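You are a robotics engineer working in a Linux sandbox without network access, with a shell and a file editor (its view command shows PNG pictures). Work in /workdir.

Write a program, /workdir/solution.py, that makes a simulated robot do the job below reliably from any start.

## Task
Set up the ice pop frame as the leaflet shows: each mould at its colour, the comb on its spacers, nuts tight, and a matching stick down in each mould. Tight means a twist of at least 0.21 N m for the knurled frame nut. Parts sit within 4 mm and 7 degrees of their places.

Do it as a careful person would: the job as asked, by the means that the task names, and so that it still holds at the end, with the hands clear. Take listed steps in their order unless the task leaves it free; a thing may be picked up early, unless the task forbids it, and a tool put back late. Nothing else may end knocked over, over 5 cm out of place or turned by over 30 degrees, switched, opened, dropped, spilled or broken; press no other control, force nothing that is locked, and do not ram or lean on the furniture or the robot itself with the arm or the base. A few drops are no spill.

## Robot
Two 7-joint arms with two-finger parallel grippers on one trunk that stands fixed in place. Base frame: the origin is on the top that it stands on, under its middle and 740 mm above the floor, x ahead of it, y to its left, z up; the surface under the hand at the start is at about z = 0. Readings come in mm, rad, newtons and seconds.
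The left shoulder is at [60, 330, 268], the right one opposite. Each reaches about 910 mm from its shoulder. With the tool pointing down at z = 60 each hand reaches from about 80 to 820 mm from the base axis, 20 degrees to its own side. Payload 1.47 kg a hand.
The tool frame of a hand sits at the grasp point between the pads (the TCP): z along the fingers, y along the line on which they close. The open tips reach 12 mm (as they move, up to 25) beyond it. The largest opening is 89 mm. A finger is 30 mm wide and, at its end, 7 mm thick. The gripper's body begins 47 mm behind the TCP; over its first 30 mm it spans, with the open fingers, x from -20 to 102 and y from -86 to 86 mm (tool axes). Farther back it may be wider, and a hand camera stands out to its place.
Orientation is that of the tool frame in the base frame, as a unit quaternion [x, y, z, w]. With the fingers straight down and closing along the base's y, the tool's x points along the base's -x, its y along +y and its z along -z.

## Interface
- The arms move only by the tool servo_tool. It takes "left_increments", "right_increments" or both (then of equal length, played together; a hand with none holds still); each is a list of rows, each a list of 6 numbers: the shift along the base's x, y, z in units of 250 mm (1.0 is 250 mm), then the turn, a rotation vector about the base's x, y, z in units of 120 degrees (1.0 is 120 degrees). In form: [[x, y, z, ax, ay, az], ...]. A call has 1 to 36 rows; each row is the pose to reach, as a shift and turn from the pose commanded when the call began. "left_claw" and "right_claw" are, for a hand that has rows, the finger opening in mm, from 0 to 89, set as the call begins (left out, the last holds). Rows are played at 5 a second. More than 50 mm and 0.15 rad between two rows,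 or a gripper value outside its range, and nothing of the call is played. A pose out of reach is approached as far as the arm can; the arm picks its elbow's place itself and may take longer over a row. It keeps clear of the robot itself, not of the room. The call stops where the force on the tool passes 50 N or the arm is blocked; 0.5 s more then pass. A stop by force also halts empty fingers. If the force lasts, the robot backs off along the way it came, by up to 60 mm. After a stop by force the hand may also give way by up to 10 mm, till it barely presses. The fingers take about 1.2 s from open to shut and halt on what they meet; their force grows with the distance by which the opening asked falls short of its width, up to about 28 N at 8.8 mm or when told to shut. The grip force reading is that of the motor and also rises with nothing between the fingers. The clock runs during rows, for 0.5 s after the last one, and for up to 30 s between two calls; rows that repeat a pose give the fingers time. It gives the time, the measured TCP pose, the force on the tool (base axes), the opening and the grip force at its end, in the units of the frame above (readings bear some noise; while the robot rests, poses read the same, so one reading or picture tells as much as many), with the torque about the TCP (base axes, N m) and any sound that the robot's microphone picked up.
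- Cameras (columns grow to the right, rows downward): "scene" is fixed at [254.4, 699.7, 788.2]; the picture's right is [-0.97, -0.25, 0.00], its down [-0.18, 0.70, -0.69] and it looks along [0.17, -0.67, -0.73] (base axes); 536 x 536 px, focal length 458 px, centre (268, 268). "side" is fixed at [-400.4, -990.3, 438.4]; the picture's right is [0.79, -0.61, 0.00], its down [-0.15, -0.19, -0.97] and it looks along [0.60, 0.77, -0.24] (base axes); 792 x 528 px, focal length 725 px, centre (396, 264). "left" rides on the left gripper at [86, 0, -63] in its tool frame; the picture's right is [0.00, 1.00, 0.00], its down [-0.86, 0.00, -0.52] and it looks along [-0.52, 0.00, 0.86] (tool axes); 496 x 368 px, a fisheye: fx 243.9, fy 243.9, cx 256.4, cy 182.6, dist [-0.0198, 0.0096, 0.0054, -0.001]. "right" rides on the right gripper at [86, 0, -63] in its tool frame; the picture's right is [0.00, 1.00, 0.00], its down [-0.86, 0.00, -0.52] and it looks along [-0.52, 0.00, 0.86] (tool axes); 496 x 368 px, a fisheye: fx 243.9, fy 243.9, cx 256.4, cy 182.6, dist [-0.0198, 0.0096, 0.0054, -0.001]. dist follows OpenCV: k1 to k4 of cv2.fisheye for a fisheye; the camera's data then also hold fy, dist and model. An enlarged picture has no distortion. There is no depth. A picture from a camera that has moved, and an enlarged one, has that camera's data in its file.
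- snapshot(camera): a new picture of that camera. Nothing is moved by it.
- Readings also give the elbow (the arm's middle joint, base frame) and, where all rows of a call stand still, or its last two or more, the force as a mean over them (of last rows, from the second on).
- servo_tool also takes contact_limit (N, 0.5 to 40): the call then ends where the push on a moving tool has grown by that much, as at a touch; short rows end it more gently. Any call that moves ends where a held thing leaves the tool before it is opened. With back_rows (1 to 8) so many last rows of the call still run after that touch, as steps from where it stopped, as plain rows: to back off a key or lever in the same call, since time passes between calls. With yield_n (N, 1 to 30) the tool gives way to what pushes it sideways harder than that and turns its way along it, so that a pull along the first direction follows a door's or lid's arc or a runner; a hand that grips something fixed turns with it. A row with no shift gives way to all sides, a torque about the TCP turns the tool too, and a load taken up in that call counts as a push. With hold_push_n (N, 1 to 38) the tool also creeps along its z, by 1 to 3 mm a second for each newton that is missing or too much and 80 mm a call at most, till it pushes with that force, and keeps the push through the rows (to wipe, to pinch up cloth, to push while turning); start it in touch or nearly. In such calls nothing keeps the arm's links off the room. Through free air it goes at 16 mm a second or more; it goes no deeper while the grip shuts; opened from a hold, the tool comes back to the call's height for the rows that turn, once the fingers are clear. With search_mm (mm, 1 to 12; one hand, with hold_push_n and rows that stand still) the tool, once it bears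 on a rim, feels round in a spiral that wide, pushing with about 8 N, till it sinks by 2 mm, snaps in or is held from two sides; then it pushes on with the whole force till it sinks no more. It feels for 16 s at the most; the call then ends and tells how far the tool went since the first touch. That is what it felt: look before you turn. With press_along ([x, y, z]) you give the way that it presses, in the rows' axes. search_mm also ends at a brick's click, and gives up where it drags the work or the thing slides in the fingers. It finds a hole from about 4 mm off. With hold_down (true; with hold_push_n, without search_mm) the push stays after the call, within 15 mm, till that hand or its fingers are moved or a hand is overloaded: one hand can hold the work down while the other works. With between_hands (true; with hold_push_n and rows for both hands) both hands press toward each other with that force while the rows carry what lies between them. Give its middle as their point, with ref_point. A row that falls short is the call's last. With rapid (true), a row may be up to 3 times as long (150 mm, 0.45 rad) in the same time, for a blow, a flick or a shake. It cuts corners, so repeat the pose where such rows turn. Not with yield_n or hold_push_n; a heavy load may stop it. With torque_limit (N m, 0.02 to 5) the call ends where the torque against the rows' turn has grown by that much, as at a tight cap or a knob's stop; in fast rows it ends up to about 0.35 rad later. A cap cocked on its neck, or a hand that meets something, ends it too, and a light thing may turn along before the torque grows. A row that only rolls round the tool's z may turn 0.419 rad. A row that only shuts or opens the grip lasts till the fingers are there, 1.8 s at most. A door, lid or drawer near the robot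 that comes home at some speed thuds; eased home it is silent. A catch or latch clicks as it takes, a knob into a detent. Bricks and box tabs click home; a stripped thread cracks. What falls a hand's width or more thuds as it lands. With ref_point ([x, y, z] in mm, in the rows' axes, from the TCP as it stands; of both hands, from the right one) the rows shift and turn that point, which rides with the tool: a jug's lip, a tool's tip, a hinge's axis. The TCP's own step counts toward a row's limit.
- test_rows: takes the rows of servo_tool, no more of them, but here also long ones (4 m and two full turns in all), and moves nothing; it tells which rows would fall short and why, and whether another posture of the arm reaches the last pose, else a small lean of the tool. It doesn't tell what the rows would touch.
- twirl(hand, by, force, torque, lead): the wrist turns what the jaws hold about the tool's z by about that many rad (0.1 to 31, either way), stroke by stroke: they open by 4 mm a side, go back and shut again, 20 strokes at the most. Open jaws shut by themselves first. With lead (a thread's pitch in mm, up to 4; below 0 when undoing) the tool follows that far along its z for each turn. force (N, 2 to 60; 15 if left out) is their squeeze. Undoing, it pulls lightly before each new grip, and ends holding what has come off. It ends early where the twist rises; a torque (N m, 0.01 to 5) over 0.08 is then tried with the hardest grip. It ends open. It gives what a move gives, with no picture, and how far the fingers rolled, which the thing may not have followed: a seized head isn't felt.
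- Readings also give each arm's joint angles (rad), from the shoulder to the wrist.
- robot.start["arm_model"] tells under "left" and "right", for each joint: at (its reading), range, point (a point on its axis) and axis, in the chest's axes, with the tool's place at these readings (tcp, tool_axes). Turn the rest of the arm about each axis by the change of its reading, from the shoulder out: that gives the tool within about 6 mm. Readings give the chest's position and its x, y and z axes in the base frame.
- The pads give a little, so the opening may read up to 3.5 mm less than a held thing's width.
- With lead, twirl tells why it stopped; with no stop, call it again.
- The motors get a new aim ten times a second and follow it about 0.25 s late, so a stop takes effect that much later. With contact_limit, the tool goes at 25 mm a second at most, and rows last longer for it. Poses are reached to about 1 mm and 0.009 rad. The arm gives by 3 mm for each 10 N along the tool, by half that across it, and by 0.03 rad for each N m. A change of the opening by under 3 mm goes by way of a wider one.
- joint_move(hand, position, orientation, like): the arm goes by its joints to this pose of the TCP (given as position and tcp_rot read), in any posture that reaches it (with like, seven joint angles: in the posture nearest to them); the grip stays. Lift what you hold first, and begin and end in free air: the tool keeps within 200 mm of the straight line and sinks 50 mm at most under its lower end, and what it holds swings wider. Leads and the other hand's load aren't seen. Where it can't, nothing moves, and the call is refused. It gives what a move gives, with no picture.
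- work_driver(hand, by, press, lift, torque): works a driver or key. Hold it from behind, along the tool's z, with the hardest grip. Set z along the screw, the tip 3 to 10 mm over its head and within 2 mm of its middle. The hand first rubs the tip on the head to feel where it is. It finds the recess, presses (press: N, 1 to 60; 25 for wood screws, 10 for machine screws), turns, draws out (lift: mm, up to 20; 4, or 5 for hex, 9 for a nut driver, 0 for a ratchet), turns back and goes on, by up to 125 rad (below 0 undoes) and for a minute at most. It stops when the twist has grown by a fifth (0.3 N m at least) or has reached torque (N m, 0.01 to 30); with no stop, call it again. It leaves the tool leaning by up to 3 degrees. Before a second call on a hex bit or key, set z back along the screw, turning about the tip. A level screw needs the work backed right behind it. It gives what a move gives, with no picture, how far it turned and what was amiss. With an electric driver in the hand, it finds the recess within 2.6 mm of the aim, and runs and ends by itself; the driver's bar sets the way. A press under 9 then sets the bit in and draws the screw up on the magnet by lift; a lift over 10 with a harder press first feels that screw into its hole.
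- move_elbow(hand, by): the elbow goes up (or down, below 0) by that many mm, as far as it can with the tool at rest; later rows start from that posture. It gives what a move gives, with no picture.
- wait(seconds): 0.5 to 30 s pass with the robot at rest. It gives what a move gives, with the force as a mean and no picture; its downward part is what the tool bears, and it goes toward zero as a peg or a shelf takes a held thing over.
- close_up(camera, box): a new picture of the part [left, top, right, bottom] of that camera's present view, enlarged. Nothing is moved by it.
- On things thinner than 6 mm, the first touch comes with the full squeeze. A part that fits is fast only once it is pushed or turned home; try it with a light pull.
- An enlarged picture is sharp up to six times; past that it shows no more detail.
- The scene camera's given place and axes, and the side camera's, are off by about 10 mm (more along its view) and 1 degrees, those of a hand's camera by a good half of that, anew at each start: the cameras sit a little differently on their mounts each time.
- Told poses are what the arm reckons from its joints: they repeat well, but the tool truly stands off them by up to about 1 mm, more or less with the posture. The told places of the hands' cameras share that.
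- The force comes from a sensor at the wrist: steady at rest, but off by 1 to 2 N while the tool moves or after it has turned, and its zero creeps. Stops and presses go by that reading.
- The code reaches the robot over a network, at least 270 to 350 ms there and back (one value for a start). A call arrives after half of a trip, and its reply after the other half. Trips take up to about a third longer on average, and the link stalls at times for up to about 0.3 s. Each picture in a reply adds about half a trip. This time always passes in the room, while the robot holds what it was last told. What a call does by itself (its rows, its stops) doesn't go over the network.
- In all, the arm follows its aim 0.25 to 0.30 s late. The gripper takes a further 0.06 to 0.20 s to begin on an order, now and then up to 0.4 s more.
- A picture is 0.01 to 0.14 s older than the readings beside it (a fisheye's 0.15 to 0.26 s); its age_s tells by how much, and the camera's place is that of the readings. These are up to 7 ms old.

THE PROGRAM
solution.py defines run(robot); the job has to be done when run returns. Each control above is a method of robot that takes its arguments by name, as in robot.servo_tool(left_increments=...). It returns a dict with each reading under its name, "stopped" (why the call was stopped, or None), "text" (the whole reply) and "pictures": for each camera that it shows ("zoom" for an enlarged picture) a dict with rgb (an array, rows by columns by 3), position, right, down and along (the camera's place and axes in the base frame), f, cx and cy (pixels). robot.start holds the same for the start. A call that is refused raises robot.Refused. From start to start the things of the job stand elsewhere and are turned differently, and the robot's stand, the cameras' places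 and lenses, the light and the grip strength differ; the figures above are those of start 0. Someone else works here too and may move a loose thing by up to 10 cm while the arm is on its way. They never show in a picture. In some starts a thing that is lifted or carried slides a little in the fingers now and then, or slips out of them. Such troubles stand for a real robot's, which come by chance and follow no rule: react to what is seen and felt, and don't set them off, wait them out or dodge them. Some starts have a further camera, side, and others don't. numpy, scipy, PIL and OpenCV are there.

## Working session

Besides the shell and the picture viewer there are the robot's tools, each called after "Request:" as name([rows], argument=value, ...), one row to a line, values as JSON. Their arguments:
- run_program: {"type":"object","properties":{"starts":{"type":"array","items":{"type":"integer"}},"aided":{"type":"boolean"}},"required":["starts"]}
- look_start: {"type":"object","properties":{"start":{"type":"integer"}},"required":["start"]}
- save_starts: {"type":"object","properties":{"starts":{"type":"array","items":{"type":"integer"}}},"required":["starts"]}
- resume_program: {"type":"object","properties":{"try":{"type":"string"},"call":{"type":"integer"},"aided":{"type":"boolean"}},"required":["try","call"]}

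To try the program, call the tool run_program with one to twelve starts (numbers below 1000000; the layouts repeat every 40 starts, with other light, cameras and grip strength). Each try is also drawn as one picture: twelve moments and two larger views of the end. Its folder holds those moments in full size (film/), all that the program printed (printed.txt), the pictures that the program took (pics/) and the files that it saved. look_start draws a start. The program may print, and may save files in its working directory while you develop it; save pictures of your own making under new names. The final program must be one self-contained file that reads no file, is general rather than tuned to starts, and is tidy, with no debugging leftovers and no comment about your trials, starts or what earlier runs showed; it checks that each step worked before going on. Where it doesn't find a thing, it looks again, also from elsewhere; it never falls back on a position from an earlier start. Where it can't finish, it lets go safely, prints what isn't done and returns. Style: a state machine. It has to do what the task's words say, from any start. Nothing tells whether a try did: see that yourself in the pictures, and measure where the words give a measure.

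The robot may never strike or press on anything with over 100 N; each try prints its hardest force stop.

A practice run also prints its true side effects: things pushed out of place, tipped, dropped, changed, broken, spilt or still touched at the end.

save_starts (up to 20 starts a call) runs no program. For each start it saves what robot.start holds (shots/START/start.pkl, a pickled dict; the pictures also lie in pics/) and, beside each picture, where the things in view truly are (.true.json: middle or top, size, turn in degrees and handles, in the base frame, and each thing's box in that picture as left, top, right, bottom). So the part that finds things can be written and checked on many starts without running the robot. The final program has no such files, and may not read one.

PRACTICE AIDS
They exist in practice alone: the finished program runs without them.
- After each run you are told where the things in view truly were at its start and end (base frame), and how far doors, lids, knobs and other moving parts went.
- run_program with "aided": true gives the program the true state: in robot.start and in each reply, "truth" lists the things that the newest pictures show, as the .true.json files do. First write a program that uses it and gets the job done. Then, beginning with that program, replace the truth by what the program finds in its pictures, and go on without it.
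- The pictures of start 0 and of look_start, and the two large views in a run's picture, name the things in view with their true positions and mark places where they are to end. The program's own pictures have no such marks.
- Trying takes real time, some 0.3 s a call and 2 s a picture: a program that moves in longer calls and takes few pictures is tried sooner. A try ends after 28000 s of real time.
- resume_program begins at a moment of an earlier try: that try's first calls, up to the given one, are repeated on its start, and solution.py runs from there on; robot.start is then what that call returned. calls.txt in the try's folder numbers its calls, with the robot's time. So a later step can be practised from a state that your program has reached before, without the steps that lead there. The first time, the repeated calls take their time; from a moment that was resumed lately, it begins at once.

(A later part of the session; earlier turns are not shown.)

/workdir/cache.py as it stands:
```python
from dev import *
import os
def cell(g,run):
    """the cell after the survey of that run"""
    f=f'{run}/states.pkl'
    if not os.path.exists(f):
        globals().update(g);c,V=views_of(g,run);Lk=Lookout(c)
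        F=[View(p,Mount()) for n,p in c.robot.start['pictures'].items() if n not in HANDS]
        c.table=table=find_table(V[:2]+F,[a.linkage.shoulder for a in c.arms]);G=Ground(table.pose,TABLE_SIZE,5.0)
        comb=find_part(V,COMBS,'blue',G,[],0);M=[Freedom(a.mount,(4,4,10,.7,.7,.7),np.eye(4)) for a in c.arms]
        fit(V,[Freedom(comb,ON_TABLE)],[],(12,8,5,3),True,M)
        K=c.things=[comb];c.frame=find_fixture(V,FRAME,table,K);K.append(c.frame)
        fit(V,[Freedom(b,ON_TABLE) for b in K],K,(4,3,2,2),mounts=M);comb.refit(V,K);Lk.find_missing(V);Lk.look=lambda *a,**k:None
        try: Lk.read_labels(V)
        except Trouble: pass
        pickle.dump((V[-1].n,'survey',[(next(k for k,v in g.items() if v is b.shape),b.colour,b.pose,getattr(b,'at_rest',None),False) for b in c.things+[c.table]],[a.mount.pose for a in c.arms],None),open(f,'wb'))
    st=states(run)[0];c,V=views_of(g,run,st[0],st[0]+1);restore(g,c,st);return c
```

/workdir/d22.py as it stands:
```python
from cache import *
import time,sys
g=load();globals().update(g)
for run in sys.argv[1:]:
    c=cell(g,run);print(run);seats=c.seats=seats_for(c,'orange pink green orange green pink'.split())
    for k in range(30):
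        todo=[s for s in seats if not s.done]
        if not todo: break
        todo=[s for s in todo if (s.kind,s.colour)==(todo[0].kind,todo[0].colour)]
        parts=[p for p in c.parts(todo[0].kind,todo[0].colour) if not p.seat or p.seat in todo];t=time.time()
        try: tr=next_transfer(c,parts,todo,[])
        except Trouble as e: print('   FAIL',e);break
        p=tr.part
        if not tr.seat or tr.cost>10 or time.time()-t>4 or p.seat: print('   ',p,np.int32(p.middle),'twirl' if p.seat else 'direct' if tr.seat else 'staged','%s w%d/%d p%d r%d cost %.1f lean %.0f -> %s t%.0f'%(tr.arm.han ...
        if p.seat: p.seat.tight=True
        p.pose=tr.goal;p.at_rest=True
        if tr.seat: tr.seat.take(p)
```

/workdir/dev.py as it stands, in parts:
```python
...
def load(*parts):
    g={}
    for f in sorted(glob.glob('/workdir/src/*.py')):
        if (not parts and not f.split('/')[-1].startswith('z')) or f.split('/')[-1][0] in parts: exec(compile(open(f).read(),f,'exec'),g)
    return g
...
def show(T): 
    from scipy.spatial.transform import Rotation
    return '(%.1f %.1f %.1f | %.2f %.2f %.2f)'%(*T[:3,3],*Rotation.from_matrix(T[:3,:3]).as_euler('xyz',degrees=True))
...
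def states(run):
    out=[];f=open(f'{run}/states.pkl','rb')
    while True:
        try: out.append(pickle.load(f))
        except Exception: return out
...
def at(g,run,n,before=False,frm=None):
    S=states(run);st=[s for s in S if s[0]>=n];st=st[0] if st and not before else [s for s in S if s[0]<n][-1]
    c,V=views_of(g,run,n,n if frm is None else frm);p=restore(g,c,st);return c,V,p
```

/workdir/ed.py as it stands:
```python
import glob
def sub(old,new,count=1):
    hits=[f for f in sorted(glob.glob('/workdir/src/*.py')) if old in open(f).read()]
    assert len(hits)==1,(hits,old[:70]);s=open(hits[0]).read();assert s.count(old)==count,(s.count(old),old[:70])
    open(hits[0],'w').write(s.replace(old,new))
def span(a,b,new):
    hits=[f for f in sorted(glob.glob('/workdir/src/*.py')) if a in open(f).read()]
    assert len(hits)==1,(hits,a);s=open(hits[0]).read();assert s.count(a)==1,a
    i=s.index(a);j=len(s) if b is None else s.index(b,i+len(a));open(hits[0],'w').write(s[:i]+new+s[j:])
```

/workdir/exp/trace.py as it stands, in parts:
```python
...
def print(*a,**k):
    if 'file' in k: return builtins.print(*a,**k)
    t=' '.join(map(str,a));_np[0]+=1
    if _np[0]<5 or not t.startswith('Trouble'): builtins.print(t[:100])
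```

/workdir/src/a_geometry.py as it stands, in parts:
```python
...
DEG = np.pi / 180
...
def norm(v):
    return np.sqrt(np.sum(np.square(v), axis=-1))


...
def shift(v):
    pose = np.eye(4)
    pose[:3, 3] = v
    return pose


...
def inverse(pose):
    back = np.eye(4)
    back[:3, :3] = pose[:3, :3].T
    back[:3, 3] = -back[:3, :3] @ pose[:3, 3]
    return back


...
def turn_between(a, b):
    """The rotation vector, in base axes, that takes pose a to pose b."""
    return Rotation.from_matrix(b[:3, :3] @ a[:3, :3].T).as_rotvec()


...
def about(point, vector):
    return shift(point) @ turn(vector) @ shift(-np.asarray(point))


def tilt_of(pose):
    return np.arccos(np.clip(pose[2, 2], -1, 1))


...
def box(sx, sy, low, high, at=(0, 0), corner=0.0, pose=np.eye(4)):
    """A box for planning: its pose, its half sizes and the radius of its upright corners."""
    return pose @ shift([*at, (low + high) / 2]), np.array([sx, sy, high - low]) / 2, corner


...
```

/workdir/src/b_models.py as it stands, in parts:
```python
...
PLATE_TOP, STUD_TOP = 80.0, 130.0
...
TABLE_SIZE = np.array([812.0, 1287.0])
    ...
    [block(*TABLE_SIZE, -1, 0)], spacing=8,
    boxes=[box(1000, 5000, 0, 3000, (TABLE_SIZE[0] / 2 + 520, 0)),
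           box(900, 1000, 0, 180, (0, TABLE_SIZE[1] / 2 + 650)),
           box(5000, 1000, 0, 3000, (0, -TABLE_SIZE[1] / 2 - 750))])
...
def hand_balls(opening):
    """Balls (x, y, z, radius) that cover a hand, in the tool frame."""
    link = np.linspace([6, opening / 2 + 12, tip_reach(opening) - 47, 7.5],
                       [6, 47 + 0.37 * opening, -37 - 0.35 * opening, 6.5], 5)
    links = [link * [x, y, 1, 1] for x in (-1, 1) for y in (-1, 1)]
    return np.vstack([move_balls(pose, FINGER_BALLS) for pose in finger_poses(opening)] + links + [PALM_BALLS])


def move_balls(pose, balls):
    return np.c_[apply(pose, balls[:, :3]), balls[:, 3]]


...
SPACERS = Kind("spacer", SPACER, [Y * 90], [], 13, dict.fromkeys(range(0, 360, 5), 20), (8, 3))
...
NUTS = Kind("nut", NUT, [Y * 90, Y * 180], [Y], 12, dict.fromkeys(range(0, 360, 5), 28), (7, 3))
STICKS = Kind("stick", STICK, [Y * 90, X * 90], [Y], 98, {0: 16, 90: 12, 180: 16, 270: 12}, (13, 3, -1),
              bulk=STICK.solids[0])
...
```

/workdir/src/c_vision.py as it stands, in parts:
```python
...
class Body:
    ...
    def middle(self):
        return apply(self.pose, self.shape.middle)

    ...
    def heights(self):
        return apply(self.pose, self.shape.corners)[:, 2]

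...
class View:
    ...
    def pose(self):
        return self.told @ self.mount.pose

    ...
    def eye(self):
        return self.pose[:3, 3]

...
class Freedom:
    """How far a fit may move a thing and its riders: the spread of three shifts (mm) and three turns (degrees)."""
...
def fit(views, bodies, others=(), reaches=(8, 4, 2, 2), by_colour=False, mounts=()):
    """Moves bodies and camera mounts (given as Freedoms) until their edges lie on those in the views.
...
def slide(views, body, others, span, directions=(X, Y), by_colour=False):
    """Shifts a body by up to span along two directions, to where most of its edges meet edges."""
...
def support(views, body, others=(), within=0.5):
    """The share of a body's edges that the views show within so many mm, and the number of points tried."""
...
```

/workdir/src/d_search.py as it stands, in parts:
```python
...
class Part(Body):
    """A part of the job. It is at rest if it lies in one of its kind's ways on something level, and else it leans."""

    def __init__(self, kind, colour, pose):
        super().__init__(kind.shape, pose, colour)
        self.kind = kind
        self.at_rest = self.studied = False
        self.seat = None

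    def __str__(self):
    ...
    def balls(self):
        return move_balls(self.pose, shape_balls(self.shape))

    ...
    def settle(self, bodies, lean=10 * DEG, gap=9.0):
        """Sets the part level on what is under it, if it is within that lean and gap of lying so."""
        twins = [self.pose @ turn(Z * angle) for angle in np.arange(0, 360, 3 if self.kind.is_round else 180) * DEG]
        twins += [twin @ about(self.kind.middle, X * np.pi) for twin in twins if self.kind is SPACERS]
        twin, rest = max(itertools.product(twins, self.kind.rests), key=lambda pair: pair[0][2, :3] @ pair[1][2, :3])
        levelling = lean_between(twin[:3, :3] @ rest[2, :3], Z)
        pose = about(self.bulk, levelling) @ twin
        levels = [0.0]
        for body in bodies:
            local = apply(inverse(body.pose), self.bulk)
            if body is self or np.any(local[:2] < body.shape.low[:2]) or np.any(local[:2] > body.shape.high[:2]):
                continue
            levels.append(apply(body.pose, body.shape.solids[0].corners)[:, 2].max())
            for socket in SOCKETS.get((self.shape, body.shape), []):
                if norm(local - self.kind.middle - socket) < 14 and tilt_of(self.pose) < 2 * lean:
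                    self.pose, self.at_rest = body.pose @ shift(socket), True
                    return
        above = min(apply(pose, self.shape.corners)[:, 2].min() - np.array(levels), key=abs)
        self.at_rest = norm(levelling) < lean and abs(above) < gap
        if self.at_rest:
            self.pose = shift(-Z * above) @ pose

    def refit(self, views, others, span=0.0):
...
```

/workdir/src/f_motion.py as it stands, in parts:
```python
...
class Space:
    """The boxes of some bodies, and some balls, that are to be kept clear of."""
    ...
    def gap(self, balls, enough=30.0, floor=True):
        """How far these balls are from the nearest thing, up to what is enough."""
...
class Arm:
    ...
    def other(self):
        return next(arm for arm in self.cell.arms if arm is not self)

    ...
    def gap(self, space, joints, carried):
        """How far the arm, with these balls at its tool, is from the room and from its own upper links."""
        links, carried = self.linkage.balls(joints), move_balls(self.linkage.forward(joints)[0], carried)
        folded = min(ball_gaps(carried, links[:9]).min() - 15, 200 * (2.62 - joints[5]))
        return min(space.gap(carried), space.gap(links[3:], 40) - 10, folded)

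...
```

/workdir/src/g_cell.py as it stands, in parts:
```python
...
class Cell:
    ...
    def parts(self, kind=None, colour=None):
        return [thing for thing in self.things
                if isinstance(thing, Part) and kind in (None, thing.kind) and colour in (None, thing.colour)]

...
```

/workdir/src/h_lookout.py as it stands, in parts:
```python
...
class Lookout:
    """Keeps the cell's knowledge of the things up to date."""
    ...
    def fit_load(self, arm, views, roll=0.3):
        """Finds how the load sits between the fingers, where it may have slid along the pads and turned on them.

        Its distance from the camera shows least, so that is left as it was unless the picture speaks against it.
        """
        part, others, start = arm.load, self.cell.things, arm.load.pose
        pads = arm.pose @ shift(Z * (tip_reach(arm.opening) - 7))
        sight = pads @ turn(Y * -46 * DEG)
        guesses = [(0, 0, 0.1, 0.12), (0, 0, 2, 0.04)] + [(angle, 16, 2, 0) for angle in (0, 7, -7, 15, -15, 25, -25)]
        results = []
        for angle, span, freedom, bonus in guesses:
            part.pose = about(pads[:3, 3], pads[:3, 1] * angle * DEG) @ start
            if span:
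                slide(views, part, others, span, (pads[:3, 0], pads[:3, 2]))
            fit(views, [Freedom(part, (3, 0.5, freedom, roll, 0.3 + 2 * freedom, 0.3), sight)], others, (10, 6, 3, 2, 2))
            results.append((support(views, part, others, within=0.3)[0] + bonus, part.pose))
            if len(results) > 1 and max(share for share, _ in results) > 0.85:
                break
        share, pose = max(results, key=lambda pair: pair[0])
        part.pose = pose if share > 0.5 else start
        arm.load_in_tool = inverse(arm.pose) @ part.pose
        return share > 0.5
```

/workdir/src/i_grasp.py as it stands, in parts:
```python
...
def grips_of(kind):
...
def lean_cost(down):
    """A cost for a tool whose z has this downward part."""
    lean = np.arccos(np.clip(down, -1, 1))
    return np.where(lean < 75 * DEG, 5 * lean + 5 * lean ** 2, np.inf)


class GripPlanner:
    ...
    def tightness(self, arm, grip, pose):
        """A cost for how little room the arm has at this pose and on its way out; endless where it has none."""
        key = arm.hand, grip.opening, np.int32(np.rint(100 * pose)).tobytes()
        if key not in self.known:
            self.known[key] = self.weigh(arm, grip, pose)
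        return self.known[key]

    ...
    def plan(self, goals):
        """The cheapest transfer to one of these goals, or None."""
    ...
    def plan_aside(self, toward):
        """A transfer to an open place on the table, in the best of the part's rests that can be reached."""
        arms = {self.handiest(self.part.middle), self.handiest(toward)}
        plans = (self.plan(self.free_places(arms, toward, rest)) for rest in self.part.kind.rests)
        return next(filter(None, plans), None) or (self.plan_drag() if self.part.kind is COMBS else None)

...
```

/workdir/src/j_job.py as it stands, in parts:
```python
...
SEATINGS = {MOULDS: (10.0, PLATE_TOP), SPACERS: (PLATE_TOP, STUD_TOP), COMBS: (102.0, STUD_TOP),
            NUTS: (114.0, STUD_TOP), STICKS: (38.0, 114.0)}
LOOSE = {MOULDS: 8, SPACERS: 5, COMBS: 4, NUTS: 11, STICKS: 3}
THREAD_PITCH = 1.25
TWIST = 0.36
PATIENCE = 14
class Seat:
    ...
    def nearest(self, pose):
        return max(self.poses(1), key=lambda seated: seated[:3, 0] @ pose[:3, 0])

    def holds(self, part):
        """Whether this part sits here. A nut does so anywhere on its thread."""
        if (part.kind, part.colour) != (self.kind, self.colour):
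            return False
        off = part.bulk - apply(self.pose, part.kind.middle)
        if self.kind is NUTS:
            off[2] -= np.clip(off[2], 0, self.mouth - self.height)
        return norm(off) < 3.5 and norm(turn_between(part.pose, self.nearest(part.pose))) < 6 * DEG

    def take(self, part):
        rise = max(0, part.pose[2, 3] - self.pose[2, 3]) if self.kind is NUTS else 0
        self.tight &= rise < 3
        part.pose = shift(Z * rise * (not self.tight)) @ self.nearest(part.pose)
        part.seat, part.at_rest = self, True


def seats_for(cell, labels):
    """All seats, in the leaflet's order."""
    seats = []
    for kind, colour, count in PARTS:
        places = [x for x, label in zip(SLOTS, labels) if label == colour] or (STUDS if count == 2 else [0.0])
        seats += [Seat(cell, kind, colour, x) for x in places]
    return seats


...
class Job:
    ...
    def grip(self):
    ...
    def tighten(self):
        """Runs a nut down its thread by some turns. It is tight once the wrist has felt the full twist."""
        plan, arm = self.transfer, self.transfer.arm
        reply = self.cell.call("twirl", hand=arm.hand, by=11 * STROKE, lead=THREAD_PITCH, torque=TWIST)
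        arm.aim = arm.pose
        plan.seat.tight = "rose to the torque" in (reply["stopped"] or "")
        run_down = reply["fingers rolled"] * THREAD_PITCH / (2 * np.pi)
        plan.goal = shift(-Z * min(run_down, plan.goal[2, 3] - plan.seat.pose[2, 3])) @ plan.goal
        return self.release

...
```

View /workdir/v/a.png

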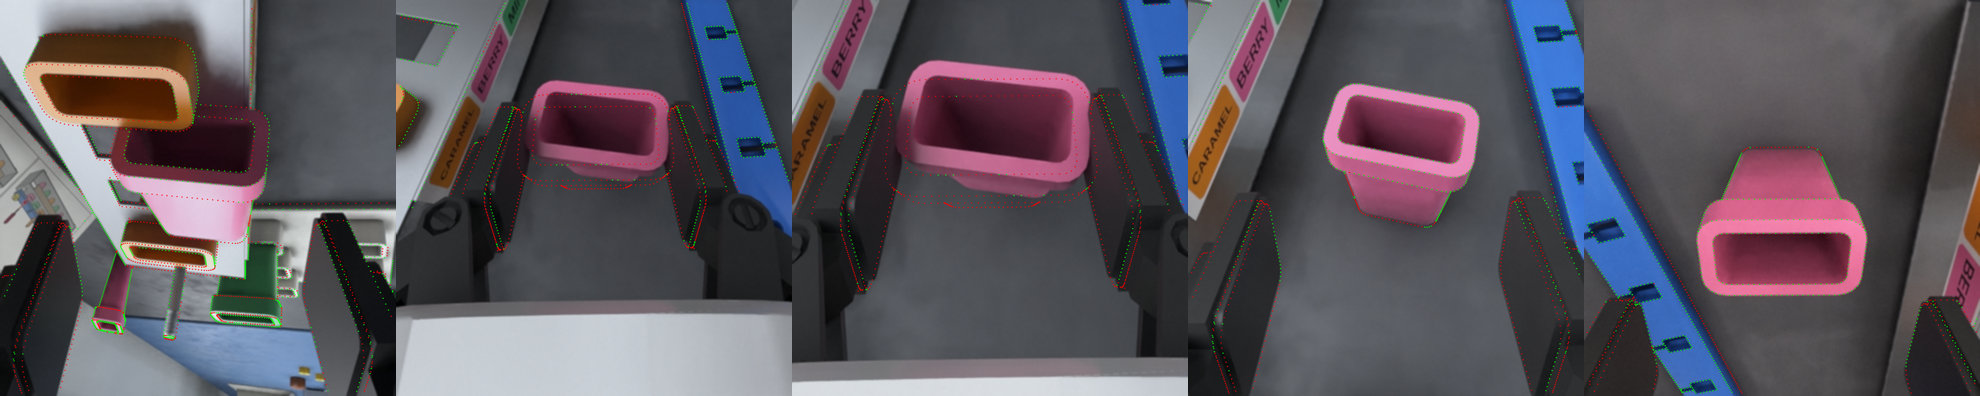

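```bash
cd /workdir && cat > e1.py <<'E'
from ed import *
sub('''    boxes=[box(1000, 5000, 0, 3000, (TABLE_SIZE[0] / 2 + 520, 0)),
''','''    boxes=[box(1000, 5000, 0, 3000, (TABLE_SIZE[0] / 2 + 505, 0)),
           box(1000, 5000, 100, 3000, (TABLE_SIZE[0] / 2 + 465, 0)),
''')
sub("NUTS: (114.0, STUD_TOP)","NUTS: (121.5, STUD_TOP)")
sub("NUTS: 11, STICKS: 3}\nTHREAD_PITCH = 1.25\n","NUTS: 3.5, STICKS: 3}\nTHREAD_PITCH, THREAD_RUN = 1.25, 7.5\n")
sub("            off[2] -= np.clip(off[2], 0, self.mouth - self.height)\n","            off[2] -= np.clip(off[2], -THREAD_RUN, 2)\n")
span("    def take(self, part):","def seats_for",'''    def take(self, part):
        drop = np.clip(self.pose[2, 3] - part.pose[2, 3], 0, THREAD_RUN * (self.kind is NUTS))
        self.tight &= drop > THREAD_RUN - 3
        part.pose = shift(-Z * (THREAD_RUN if self.tight else drop)) @ self.nearest(part.pose)
        part.seat, part.at_rest = self, True


''')
sub('''        plan.goal = shift(-Z * min(run_down, plan.goal[2, 3] - plan.seat.pose[2, 3])) @ plan.goal
''','''        plan.goal = shift(-Z * min(run_down, THREAD_RUN + (plan.goal - plan.seat.pose)[2, 3])) @ plan.goal
''')
span("        guesses = [(0, 0, 0.1, 0.12)","        share, pose = max(results",'''        guesses = [(0, 0, 0.1, 0, 0.12), (0, 0, 2, 0, 0.04)]
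        guesses += [(angle, 16, 2, skew, -skew / 60) for skew in (0, 5) for angle in (0, 7, -7, 15, -15, 25, -25)]
        results = []
        for angle, span, freedom, skew, bonus in guesses:
            part.pose = about(pads[:3, 3], pads[:3, 1] * angle * DEG) @ start
            spread = 3, 0.5, freedom, roll + skew, 0.3 + 2 * freedom, 0.3 + skew
            if span:
                slide(views, part, others, span, (pads[:3, 0], pads[:3, 2]))
            fit(views, [Freedom(part, spread, sight)], others, (10 + 2 * skew, 6 + skew, 3 + skew // 2, 2, 2))
            results.append((support(views, part, others, within=0.3)[0] + bonus, part.pose))
            if len(results) > 1 and max(share for share, _ in results) > 0.85 - 0.03 * skew:
                break
''')
sub('''        self.at_rest = norm(levelling) < lean and abs(above) < gap
        if self.at_rest:
            self.pose = shift(-Z * above) @ pose
''','''        if norm(levelling) < lean and abs(above) < gap:
            self.pose = shift(-Z * above) @ pose
            self.at_rest = self.heights.min() < 7
''')
sub('''It is at rest if it lies in one of its kind's ways on something level, and else it leans."""''','''It is at rest if it lies flat on the table or sits in a socket, and else it may lean."""')
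sub('''        self.known = {}
''','''        self.rests = [rest for rest in part.kind.rests if part.kind is not STICKS or tilt_of(rest)]
        self.known = {}
''')
sub("        for rest in self.part.kind.rests:\n","        for rest in self.rests:\n")
sub("for rest in self.part.kind.rests)\n","for rest in self.rests)\n")
sub("failures = sum(12 if norm(turn_between(pose, at)) < 0.3 else 5","failures = sum(20 if norm(turn_between(pose, at)) < 0.3 else 6")
sub('''            costs[norm(points - point) < 90] = np.inf
        return [(cost - goals[0][0], goal) for cost, goal in goals]
''','''            costs[norm(points - point) < 90] = np.inf
        if tilt_of(rest):
            grips = grips_of(part.kind)
            grips = [grips[k] for k in np.argsort(np.add(*lean_costs(part.kind, rest, np.eye(4))))[:3]]
            goals = [(cost + min(30, *[self.tightness(arm, grip, goal @ grip.at_pick) for arm in arms for grip in grips]),
                      goal) for cost, goal in goals]
        least = min((cost for cost, _ in goals), default=0)
        return [(cost - least, goal) for cost, goal in goals]
''')
sub('''        grips = grips_of(self.part.kind)
        now = lean_cost(-np.array([grip.at_pick[:3, 2] for grip in grips]) @ self.part.pose[2, :3])
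        now += [grip.cost for grip in grips]
        later = lean_cost(-np.array([grip.in_part[:3, 2] for grip in grips]) @ goals[0][1][2, :3])
''','''        grips = grips_of(self.part.kind)
        now, later = lean_costs(self.part.kind, self.part.pose, goals[0][1])
''')
sub('''class GripPlanner:''','''def lean_costs(kind, pose, goal):
    """For each grip of a kind, what it costs to take a part from this pose and what to set it down at that goal."""
    grips = grips_of(kind)
    return (lean_cost(-np.array([grip.at_pick[:3, 2] for grip in grips]) @ pose[2, :3]) + [grip.cost for grip in grips],
            lean_cost(-np.array([grip.in_part[:3, 2] for grip in grips]) @ goal[2, :3]))


class GripPlanner:''')
span('''    for part, seat in pairs:
        gaps = {other:''','''    for part, _ in pairs:''','''    for planner, _ in planners:
        for blocker in planner.blockers():
            if plan := GripPlanner(cell, blocker, shunned).plan_aside(blocker.middle):
                return plan
''')
sub('''    def plan_drag(self):''','''    def blockers(self):
        """The loose parts that have to go before this one can be taken; none if that wouldn't help."""
        cell, part = self.cell, self.part
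        near = sorted((other for other in cell.parts() if other is not part and not other.seat),
                      key=lambda other: Space([other]).gap(part.balls(), 300, floor=False))
        for count in (1, 2, 4, 8):
            if plan := GripPlanner(cell, part, self.shunned, *near[:count]).plan([(0, part.pose)]):
                hand = np.vstack([move_balls(plan.pick @ shift(-Z * back), hand_balls(plan.grip.opening))
                                  for back in (0, 15, 30)])
                return [other for other in near[:count] if Space([other]).gap(hand, floor=False) < 9]
        return []

    def plan_drag(self):''')
E
python3 e1.py; python3 d22.py runs/021_start3 runs/012_start16 | grep -v twirl; cat > d21.py <<'E'
from cache import *
import time
g=load();globals().update(g)
c,V,p=at(g,'runs/021_start0',113,True,112);a=c.arms[0];a.load=p;a.load_in_tool=inverse(a.pose)@p.pose;t=time.time()
print(Lookout(c).fit_load(a,V[::-1],3.6),show(p.pose),support(V,p,c.things,.3),time.time()-t)
run='runs/021_start15';n=[s[0] for s in states(run) if s[1]=='recover'][0]
c,V,p=at(g,run,n,False,n+1);part=min(c.parts(SPACERS),key=lambda p:p.middle[1]);print(show(part.pose));t=time.time()
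print([str(b) for b in GripPlanner(c,part,[]).blockers()],time.time()-t)
E
python3 d21.py
```

```text
runs/021_start3
    orange mould [580 461  13] staged left w56/70 p70 r0 cost 16.5 lean 15 -> [623 408   0] t0 0.2s
    pink mould [636 599  13] staged left w56/70 p80 r0 cost 2.2 lean 5 -> [586 447   9] t85 0.1s
    pink mould [623 468  13] staged left w56/70 p70 r0 cost 17.2 lean 15 -> [623 448   0] t0 0.2s
runs/012_start16
    green mould [365 430  25] staged left w32/46 p40 r0 cost 18.5 lean 45 -> [463 137   0] t0 0.4s
    blue comb [ 254 -106    6] staged left w40/40 p22 r0 cost 3.0 lean 22 -> [ 224 -108    0] t0 1.4s
False (303.4 56.2 30.2 | -0.15 -0.16 -89.90) (np.float64(0.08835341365461848), 498) 0.5173330307006836
(196.3 -404.4 0.0 | 0.00 0.00 161.25)  File "/workdir/e1.py", line 92
    def plan_drag(self):''')
                        ^
SyntaxError: unterminated triple-quoted string literal (detected at line 92)
Traceback (most recent call last):
  File "/workdir/d21.py", line 8, in <module>
    print([str(b) for b in GripPlanner(c,part,[]).blockers()],time.time()-t)
                           ^^^^^^^^^^^^^^^^^^^^^^^^^^^^^^^
AttributeError: 'GripPlanner' object has no attribute 'blockers'
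```

```bash
cd /workdir && ls && wc -l src/*.py && cat e1.py
```

```text
bak
bev.py
build.py
cache.py
d10.py
d11.py
d12.py
d13.py
d14.py
d15.py
d16.py
d17.py
d18.py
d19.py
d2.py
d20.py
d21.py
d22.py
d3.py
d4.py
d5.py
d6.py
d7.py
d8.py
d9.py
dev.py
dims.py
e1.py
ed.py
exp
fake.py
lay.py
lg.py
mkres.py
mont.py
ov.py
pics
runs
shots
solution.py
src
start0
top.py
tw.py
v
   177 src/a_geometry.py
   158 src/b_models.py
   296 src/c_vision.py
   244 src/d_search.py
    68 src/e_arm.py
   336 src/f_motion.py
    72 src/g_cell.py
   236 src/h_lookout.py
   237 src/i_grasp.py
   301 src/j_job.py
  2125 total
from ed import *
sub('''    boxes=[box(1000, 5000, 0, 3000, (TABLE_SIZE[0] / 2 + 520, 0)),
''','''    boxes=[box(1000, 5000, 0, 3000, (TABLE_SIZE[0] / 2 + 505, 0)),
           box(1000, 5000, 100, 3000, (TABLE_SIZE[0] / 2 + 465, 0)),
''')
sub("NUTS: (114.0, STUD_TOP)","NUTS: (121.5, STUD_TOP)")
sub("NUTS: 11, STICKS: 3}\nTHREAD_PITCH = 1.25\n","NUTS: 3.5, STICKS: 3}\nTHREAD_PITCH, THREAD_RUN = 1.25, 7.5\n")
sub("            off[2] -= np.clip(off[2], 0, self.mouth - self.height)\n","            off[2] -= np.clip(off[2], -THREAD_RUN, 2)\n")
span("    def take(self, part):","def seats_for",'''    def take(self, part):
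        drop = np.clip(self.pose[2, 3] - part.pose[2, 3], 0, THREAD_RUN * (self.kind is NUTS))
        self.tight &= drop > THREAD_RUN - 3
        part.pose = shift(-Z * (THREAD_RUN if self.tight else drop)) @ self.nearest(part.pose)
        part.seat, part.at_rest = self, True


''')
sub('''        plan.goal = shift(-Z * min(run_down, plan.goal[2, 3] - plan.seat.pose[2, 3])) @ plan.goal
''','''        plan.goal = shift(-Z * min(run_down, THREAD_RUN + (plan.goal - plan.seat.pose)[2, 3])) @ plan.goal
''')
span("        guesses = [(0, 0, 0.1, 0.12)","        share, pose = max(results",'''        guesses = [(0, 0, 0.1, 0, 0.12), (0, 0, 2, 0, 0.04)]
        guesses += [(angle, 16, 2, skew, -skew / 60) for skew in (0, 5) for angle in (0, 7, -7, 15, -15, 25, -25)]
        results = []
        for angle, span, freedom, skew, bonus in guesses:
            part.pose = about(pads[:3, 3], pads[:3, 1] * angle * DEG) @ start
            spread = 3, 0.5, freedom, roll + skew, 0.3 + 2 * freedom, 0.3 + skew
            if span:
                slide(views, part, others, span, (pads[:3, 0], pads[:3, 2]))
            fit(views, [Freedom(part, spread, sight)], others, (10 + 2 * skew, 6 + skew, 3 + skew // 2, 2, 2))
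            results.append((support(views, part, others, within=0.3)[0] + bonus, part.pose))
            if len(results) > 1 and max(share for share, _ in results) > 0.85 - 0.03 * skew:
                break
''')
sub('''        self.at_rest = norm(levelling) < lean and abs(above) < gap
        if self.at_rest:
            self.pose = shift(-Z * above) @ pose
''','''        if norm(levelling) < lean and abs(above) < gap:
            self.pose = shift(-Z * above) @ pose
            self.at_rest = self.heights.min() < 7
''')
sub('''It is at rest if it lies in one of its kind's ways on something level, and else it leans."""''','''It is at rest if it lies flat on the table or sits in a socket, and else it may lean."""')
sub('''        self.known = {}
''','''        self.rests = [rest for rest in part.kind.rests if part.kind is not STICKS or tilt_of(rest)]
        self.known = {}
''')
sub("        for rest in self.part.kind.rests:\n","        for rest in self.rests:\n")
sub("for rest in self.part.kind.rests)\n","for rest in self.rests)\n")
sub("failures = sum(12 if norm(turn_between(pose, at)) < 0.3 else 5","failures = sum(20 if norm(turn_between(pose, at)) < 0.3 else 6")
sub('''            costs[norm(points - point) < 90] = np.inf
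        return [(cost - goals[0][0], goal) for cost, goal in goals]
''','''            costs[norm(points - point) < 90] = np.inf
        if tilt_of(rest):
            grips = grips_of(part.kind)
            grips = [grips[k] for k in np.argsort(np.add(*lean_costs(part.kind, rest, np.eye(4))))[:3]]
            goals = [(cost + min(30, *[self.tightness(arm, grip, goal @ grip.at_pick) for arm in arms for grip in grips]),
                      goal) for cost, goal in goals]
        least = min((cost for cost, _ in goals), default=0)
        return [(cost - least, goal) for cost, goal in goals]
''')
sub('''        grips = grips_of(self.part.kind)
        now = lean_cost(-np.array([grip.at_pick[:3, 2] for grip in grips]) @ self.part.pose[2, :3])
        now += [grip.cost for grip in grips]
        later = lean_cost(-np.array([grip.in_part[:3, 2] for grip in grips]) @ goals[0][1][2, :3])
''','''        grips = grips_of(self.part.kind)
        now, later = lean_costs(self.part.kind, self.part.pose, goals[0][1])
''')
sub('''class GripPlanner:''','''def lean_costs(kind, pose, goal):
    """For each grip of a kind, what it costs to take a part from this pose and what to set it down at that goal."""
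    grips = grips_of(kind)
    return (lean_cost(-np.array([grip.at_pick[:3, 2] for grip in grips]) @ pose[2, :3]) + [grip.cost for grip in grips],
            lean_cost(-np.array([grip.in_part[:3, 2] for grip in grips]) @ goal[2, :3]))


class GripPlanner:''')
span('''    for part, seat in pairs:
        gaps = {other:''','''    for part, _ in pairs:''','''    for planner, _ in planners:
        for blocker in planner.blockers():
            if plan := GripPlanner(cell, blocker, shunned).plan_aside(blocker.middle):
                return plan
''')
sub('''    def plan_drag(self):''','''    def blockers(self):
        """The loose parts that have to go before this one can be taken; none if that wouldn't help."""
        cell, part = self.cell, self.part
        near = sorted((other for other in cell.parts() if other is not part and not other.seat),
                      key=lambda other: Space([other]).gap(part.balls(), 300, floor=False))
        for count in (1, 2, 4, 8):
            if plan := GripPlanner(cell, part, self.shunned, *near[:count]).plan([(0, part.pose)]):
                hand = np.vstack([move_balls(plan.pick @ shift(-Z * back), hand_balls(plan.grip.opening))
                                  for back in (0, 15, 30)])
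                return [other for other in near[:count] if Space([other]).gap(hand, floor=False) < 9]
        return []

    def plan_drag(self):''')
```

```bash
cd /workdir && cat ed.py build.py && cat src/j_job.py
```

```text
import glob
def sub(old,new,count=1):
    hits=[f for f in sorted(glob.glob('/workdir/src/*.py')) if old in open(f).read()]
    assert len(hits)==1,(hits,old[:70]);s=open(hits[0]).read();assert s.count(old)==count,(s.count(old),old[:70])
    open(hits[0],'w').write(s.replace(old,new))
def span(a,b,new):
    hits=[f for f in sorted(glob.glob('/workdir/src/*.py')) if a in open(f).read()]
    assert len(hits)==1,(hits,a);s=open(hits[0]).read();assert s.count(a)==1,a
    i=s.index(a);j=len(s) if b is None else s.index(b,i+len(a));open(hits[0],'w').write(s[:i]+new+s[j:])
import glob,sys
src=''.join(open(f).read() for f in sorted(glob.glob('/workdir/src/*.py')))
for a in sys.argv[1:]: src+=open(f'/workdir/exp/{a}.py').read()
compile(src,'solution.py','exec');open('/workdir/solution.py','w').write(src);print(len(src.splitlines()),'lines')


# ---------------------------------------------------------------- the job

SEATINGS = {MOULDS: (10.0, PLATE_TOP), SPACERS: (PLATE_TOP, STUD_TOP), COMBS: (102.0, STUD_TOP),
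            NUTS: (114.0, STUD_TOP), STICKS: (38.0, 114.0)}
LOOSE = {MOULDS: 8, SPACERS: 5, COMBS: 4, NUTS: 11, STICKS: 3}
THREAD_PITCH = 1.25
TWIST = 0.36
PATIENCE = 14


class Seat:
    """A place in the frame for one part. The part's foot enters it at the mouth and ends at the height."""

    def __init__(self, cell, kind, colour, x):
        self.cell, self.kind, self.colour, self.x = cell, kind, colour, x
        self.height, self.mouth = SEATINGS[kind]
        self.tight = False

    def __str__(self):
        return f"{self.colour} {self.kind.name} at {self.x:+.0f} mm"

    @property
    def part(self):
        return next((part for part in self.cell.riders if part.seat is self), None)

    @property
    def done(self):
        return self.part is not None and (self.tight or self.kind is not NUTS)

    @property
    def pose(self):
        base = self.cell.frame.pose
        for part in self.cell.riders:
            if part.kind is COMBS and self.kind is STICKS:
                base = part.pose @ shift(-Z * part.seat.height)
        return base @ shift([self.x, 0, self.height])

    def poses(self, step=15):
        step = step if self.kind.is_round else 360 if self.kind is COMBS else 180
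        return [self.pose @ turn(Z * yaw * DEG) for yaw in range(0, 360, step)]

    def nearest(self, pose):
        return max(self.poses(1), key=lambda seated: seated[:3, 0] @ pose[:3, 0])

    def holds(self, part):
        """Whether this part sits here. A nut does so anywhere on its thread."""
        if (part.kind, part.colour) != (self.kind, self.colour):
            return False
        off = part.bulk - apply(self.pose, part.kind.middle)
        if self.kind is NUTS:
            off[2] -= np.clip(off[2], 0, self.mouth - self.height)
        return norm(off) < 3.5 and norm(turn_between(part.pose, self.nearest(part.pose))) < 6 * DEG

    def take(self, part):
        rise = max(0, part.pose[2, 3] - self.pose[2, 3]) if self.kind is NUTS else 0
        self.tight &= rise < 3
        part.pose = shift(Z * rise * (not self.tight)) @ self.nearest(part.pose)
        part.seat, part.at_rest = self, True


def seats_for(cell, labels):
    """All seats, in the leaflet's order."""
    seats = []
    for kind, colour, count in PARTS:
        places = [x for x, label in zip(SLOTS, labels) if label == colour] or (STUDS if count == 2 else [0.0])
        seats += [Seat(cell, kind, colour, x) for x in places]
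    return seats


def next_transfer(cell, parts, seats, shunned):
    """The best move toward filling these seats: straight in, by way of the table, or first of a part in the way."""
    on_frame = [part for part in parts if Space([cell.frame]).gap(part.balls(), floor=False) < 25 < part.bulk[2] - 50]
    pairs = min((list(zip(parts, order)) for order in itertools.permutations(seats)),
                key=lambda pairs: sum(norm(part.middle - seat.pose[:3, 3]) ** 2 - 1e7 * (part.seat is seat)
                                      for part, seat in pairs))
    pairs = [(part, seat) for part, seat in pairs if part in on_frame] or pairs
    planners = [(GripPlanner(cell, part, shunned), seat) for part, seat in pairs]
    plans = [planner.plan_into(seat) for planner, seat in planners]
    if not any(plans):
        plans = [planner.plan_aside(seat.pose[:3, 3]) for planner, seat in planners if not planner.part.seat]
    if any(plans):
        return cheapest(plans)
    for part, seat in pairs:
        gaps = {other: Space([other]).gap(part.balls(), 100, floor=False) for other in cell.parts() if not other.seat}
        for other in sorted(gaps, key=gaps.get):
            if other is not part and gaps[other] < 70:
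                if plan := GripPlanner(cell, other, shunned).plan_aside(other.middle):
                    return plan
    for part, _ in pairs:
        cell.things.remove(part)
    raise Trouble(f"the {parts[0]} can't be gripped as it seems to lie")


class Job:
    """The state machine. Each state is a method that does one step, checks it, and returns the next state."""

    def __init__(self, robot):
        self.cell = Cell(robot)
        self.lookout = Lookout(self.cell)
        self.shunned = []
        self.transfer = None
        self.most_done = self.tries = 0

    def run(self):
        state = self.survey
        while state:
            try:
                state = state()
            except Trouble as trouble:
                print(f"Trouble in '{state.__name__}': {trouble}")
                self.tries += 1
                state = self.recover if self.tries < PATIENCE else self.give_up

    def survey(self):
        self.cell.seats = seats_for(self.cell, self.lookout.survey())
        return self.choose

    def choose(self):
        """Plans the next transfer for the first step of the leaflet that isn't done."""
        cell = self.cell
        self.transfer = None
        for seat, part in itertools.product(cell.seats, cell.parts()):
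            if not seat.part and not part.seat and seat.holds(part):
                seat.take(part)
        seats = [seat for seat in cell.seats if not seat.done]
        done = len(cell.seats) - len(seats)
        self.tries, self.most_done = (0, done) if done > self.most_done else (self.tries + 1, self.most_done)
        if self.tries >= PATIENCE:
            return self.give_up
        if not seats:
            return self.inspect
        kind, colour = seats[0].kind, seats[0].colour
        seats = [seat for seat in seats if seat.kind is kind and seat.colour == colour]
        parts = [part for part in cell.parts(kind, colour) if not part.seat or part.seat in seats]
        if not parts:
            raise Trouble(f"no {colour} {kind.name} is in sight")
        for part in parts:
            if not part.at_rest and not part.studied:
                self.lookout.study(part)
                return self.choose
        self.transfer = next_transfer(cell, parts, seats, self.shunned)
        return self.approach

    def approach(self):
        """Takes the open hand over the part, and looks whether it is still there."""
        plan, cell = self.transfer, self.cell
        arm, part, grip, pick = plan.arm, plan.part, plan.grip, plan.pick
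        try:
            arm.travel(grip.backed_off(pick), grip.opening, between(grip.backed_off(pick), pick))
        except NoWay:
            self.shunned.append((arm, pick))
            return self.choose
        view = arm.picture_of(part)
        if part.refit([view], cell.things, span=10) < SEEN or self.lookout.doubts([view], part):
            raise Trouble(f"the {part} isn't where it was")
        self.lookout.check_around(view, part.bulk)
        moved = norm((plan.pick - pick)[:3, 3]) > 5 or norm(turn_between(pick, plan.pick)) > 0.12
        if moved or GripPlanner(cell, part, []).tightness(arm, grip, plan.pick) == np.inf:
            return self.choose
        return self.grip

    def grip(self):
        plan = self.transfer
        arm, part, grip = plan.arm, plan.part, plan.grip
        arm.play([plan.pick @ shift(-Z * back) for back in (grip.standoff - 8, 7, 3, 0)], contact_limit=5)
        if norm((arm.pose - plan.pick)[:3, 3]) > 3:
            raise Trouble(f"the fingers met something on the way to the {part}")
        if isinstance(grip, Hook):
            return self.drag
        if part.seat:
            return self.tighten
        arm.grip_to(0)
        if not -4 < arm.opening - grip.width < 3:
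            raise Trouble(f"the {part} isn't between the fingers")
        arm.load, arm.load_in_tool = part, inverse(grip.in_part)
        return self.carry

    def carry(self):
        plan, arm = self.transfer, self.transfer.arm
        arm.lift_clear()
        above = shift(Z * (plan.depth + (18 if plan.seat else 30))) @ plan.place
        arm.travel(above, onward=between(above, plan.place))
        return self.aim

    def drag(self):
        plan, arm = self.transfer, self.transfer.arm
        if arm.play(between(arm.aim, plan.goal @ plan.grip.in_part), contact_limit=12):
            raise Trouble(f"the {plan.part} caught on something")
        return self.release

    def aim(self):
        """Finds, from one place, how the part sits in the fingers and where its seat is."""
        plan, arm = self.transfer, self.transfer.arm
        wide = arm.picture_of(plan.part)
        close = arm.picture(plan.part.middle, min(2.6 * plan.part.shape.radius + 25, 130))
        seen = self.lookout.fit_load(arm, [close, wide], roll=0.3 + abs(plan.grip.roll) / 3)
        if plan.seat:
            if not seen:
                raise Trouble(f"the {plan.part} isn't seen in the fingers")
            if not self.lookout.fit_frame([wide]):
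                raise Trouble("the frame isn't where it was")
            plan.goal = plan.seat.nearest(plan.goal)
        return self.lower

    def lower(self):
        """Lowers the part onto its goal, slowly where it enters the seat and where it comes to rest."""
        plan, arm, depth = self.transfer, self.transfer.arm, self.transfer.depth
        heights = np.r_[np.arange(depth + 4, depth - 6, -2.0), np.arange(depth - 9, 3, -5.0), 1.5]
        heights = [height for height in heights if 1 < height < plan.short + 1] + [-0.5]
        poses = [shift(Z * height) @ plan.place for height in heights]
        arm.play(between(arm.aim, poses[0]) + poses[1:], contact_limit=7)
        return self.feel if plan.seat and plan.short > LOOSE[plan.part.kind] else self.release

    def feel(self):
        """Feels round for the seat, where the part has stopped short of it."""
        plan, arm, short = self.transfer, self.transfer.arm, self.transfer.short
        arm.play([arm.aim] * 3, hold_push_n=8, search_mm=4, press_along=[0, 0, -1])
        arm.aim = arm.pose
        if plan.short > max(short - 3, LOOSE[plan.part.kind]):
            raise Trouble(f"the {plan.part} doesn't go into its seat")
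        plan.goal = shift(-Z * plan.short) @ plan.part.pose
        return self.lower

    def tighten(self):
        """Runs a nut down its thread by some turns. It is tight once the wrist has felt the full twist."""
        plan, arm = self.transfer, self.transfer.arm
        reply = self.cell.call("twirl", hand=arm.hand, by=11 * STROKE, lead=THREAD_PITCH, torque=TWIST)
        arm.aim = arm.pose
        plan.seat.tight = "rose to the torque" in (reply["stopped"] or "")
        run_down = reply["fingers rolled"] * THREAD_PITCH / (2 * np.pi)
        plan.goal = shift(-Z * min(run_down, plan.goal[2, 3] - plan.seat.pose[2, 3])) @ plan.goal
        return self.release

    def release(self):
        plan, arm = self.transfer, self.transfer.arm
        arm.load = None
        arm.grip_to(plan.grip.opening)
        arm.move(between(arm.aim, plan.grip.backed_off(arm.aim), 20))
        return self.check

    def check(self):
        """Looks whether the part stays where it was put."""
        plan, part, things = self.transfer, self.transfer.part, self.cell.things
        part.pose, part.at_rest = plan.goal, plan.seat is None
        view = plan.arm.picture_of(part)
        if plan.seat:
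            self.lookout.fit_frame([view])
        if part.refit([view], things, span=4) < SEEN or (plan.seat and not plan.seat.holds(part)):
            raise Trouble(f"the {part} isn't where it was put")
        if plan.seat:
            plan.seat.take(part)
            fit([view], [part.freedom()], things, (3, 2))
        return self.choose

    def recover(self):
        """Sets down what is still held, or else frees the hand and looks anew where the trouble was."""
        plan, cell = self.transfer, self.cell
        if not cell.seats:
            return self.survey
        if not plan:
            self.lookout.rescan(cell.frame.middle)
            return self.choose
        arm, part = plan.arm, plan.part
        self.shunned.append((arm, plan.place if arm.load else plan.pick))
        cell.call("wait", seconds=1.5)
        if arm.load and arm.is_gripping and not part.seat:
            plan.seat, plan.goal = None, GripPlanner(cell, part, self.shunned).place_aside(arm, plan.grip)
            return self.carry
        arm.load = part.seat = self.transfer = None
        cell.things.remove(part)
        arm.back_out()
        self.lookout.rescan(part.bulk)
        return self.choose

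    def inspect(self):
        """Looks over the finished frame from both sides, which also leaves the hands clear of it."""
        cell, views = self.cell, []
        for _ in range(3):
            self.lookout.look(apply(cell.frame.pose, [[x, 0, 110] for x in SLOTS]), 290, views, pitches=(0, -20))
        self.lookout.follow_frame(views)
        amiss = [part for part in cell.riders if self.lookout.doubts(views, part)]
        for part in amiss:
            cell.things.remove(part)
        if amiss:
            raise Trouble(f"the {amiss[0]} isn't in its seat")
        print("The frame is set up.")

    def give_up(self):
        for arm in self.cell.arms:
            with contextlib.suppress(Trouble):
                if arm.load:
                    arm.play(between(arm.aim, shift(Z * (25 - arm.aim[2, 3])) @ arm.aim), contact_limit=4)
                arm.load = None
                arm.back_out()
        print("Not done:", ", ".join(str(seat) for seat in self.cell.seats if not seat.done) or "the whole job")


def run(robot):
    Job(robot).run()
```

```bash
cd /workdir && cp -r src bak/src3 && python3 - <<'E'
s=open('e1.py').read()
import ast
try: ast.parse(s)
except SyntaxError as e: print(e, e.lineno)
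E
grep -n "leans" src/*.py; sed -n 1,4p e1.py
```

```text
unterminated triple-quoted string literal (detected at line 92) (<unknown>, line 92) 92
src/d_search.py:104:    """A part of the job. It is at rest if it lies in one of its kind's ways on something level, and else it leans."""
from ed import *
sub('''    boxes=[box(1000, 5000, 0, 3000, (TABLE_SIZE[0] / 2 + 520, 0)),
''','''    boxes=[box(1000, 5000, 0, 3000, (TABLE_SIZE[0] / 2 + 505, 0)),
           box(1000, 5000, 100, 3000, (TABLE_SIZE[0] / 2 + 465, 0)),
```

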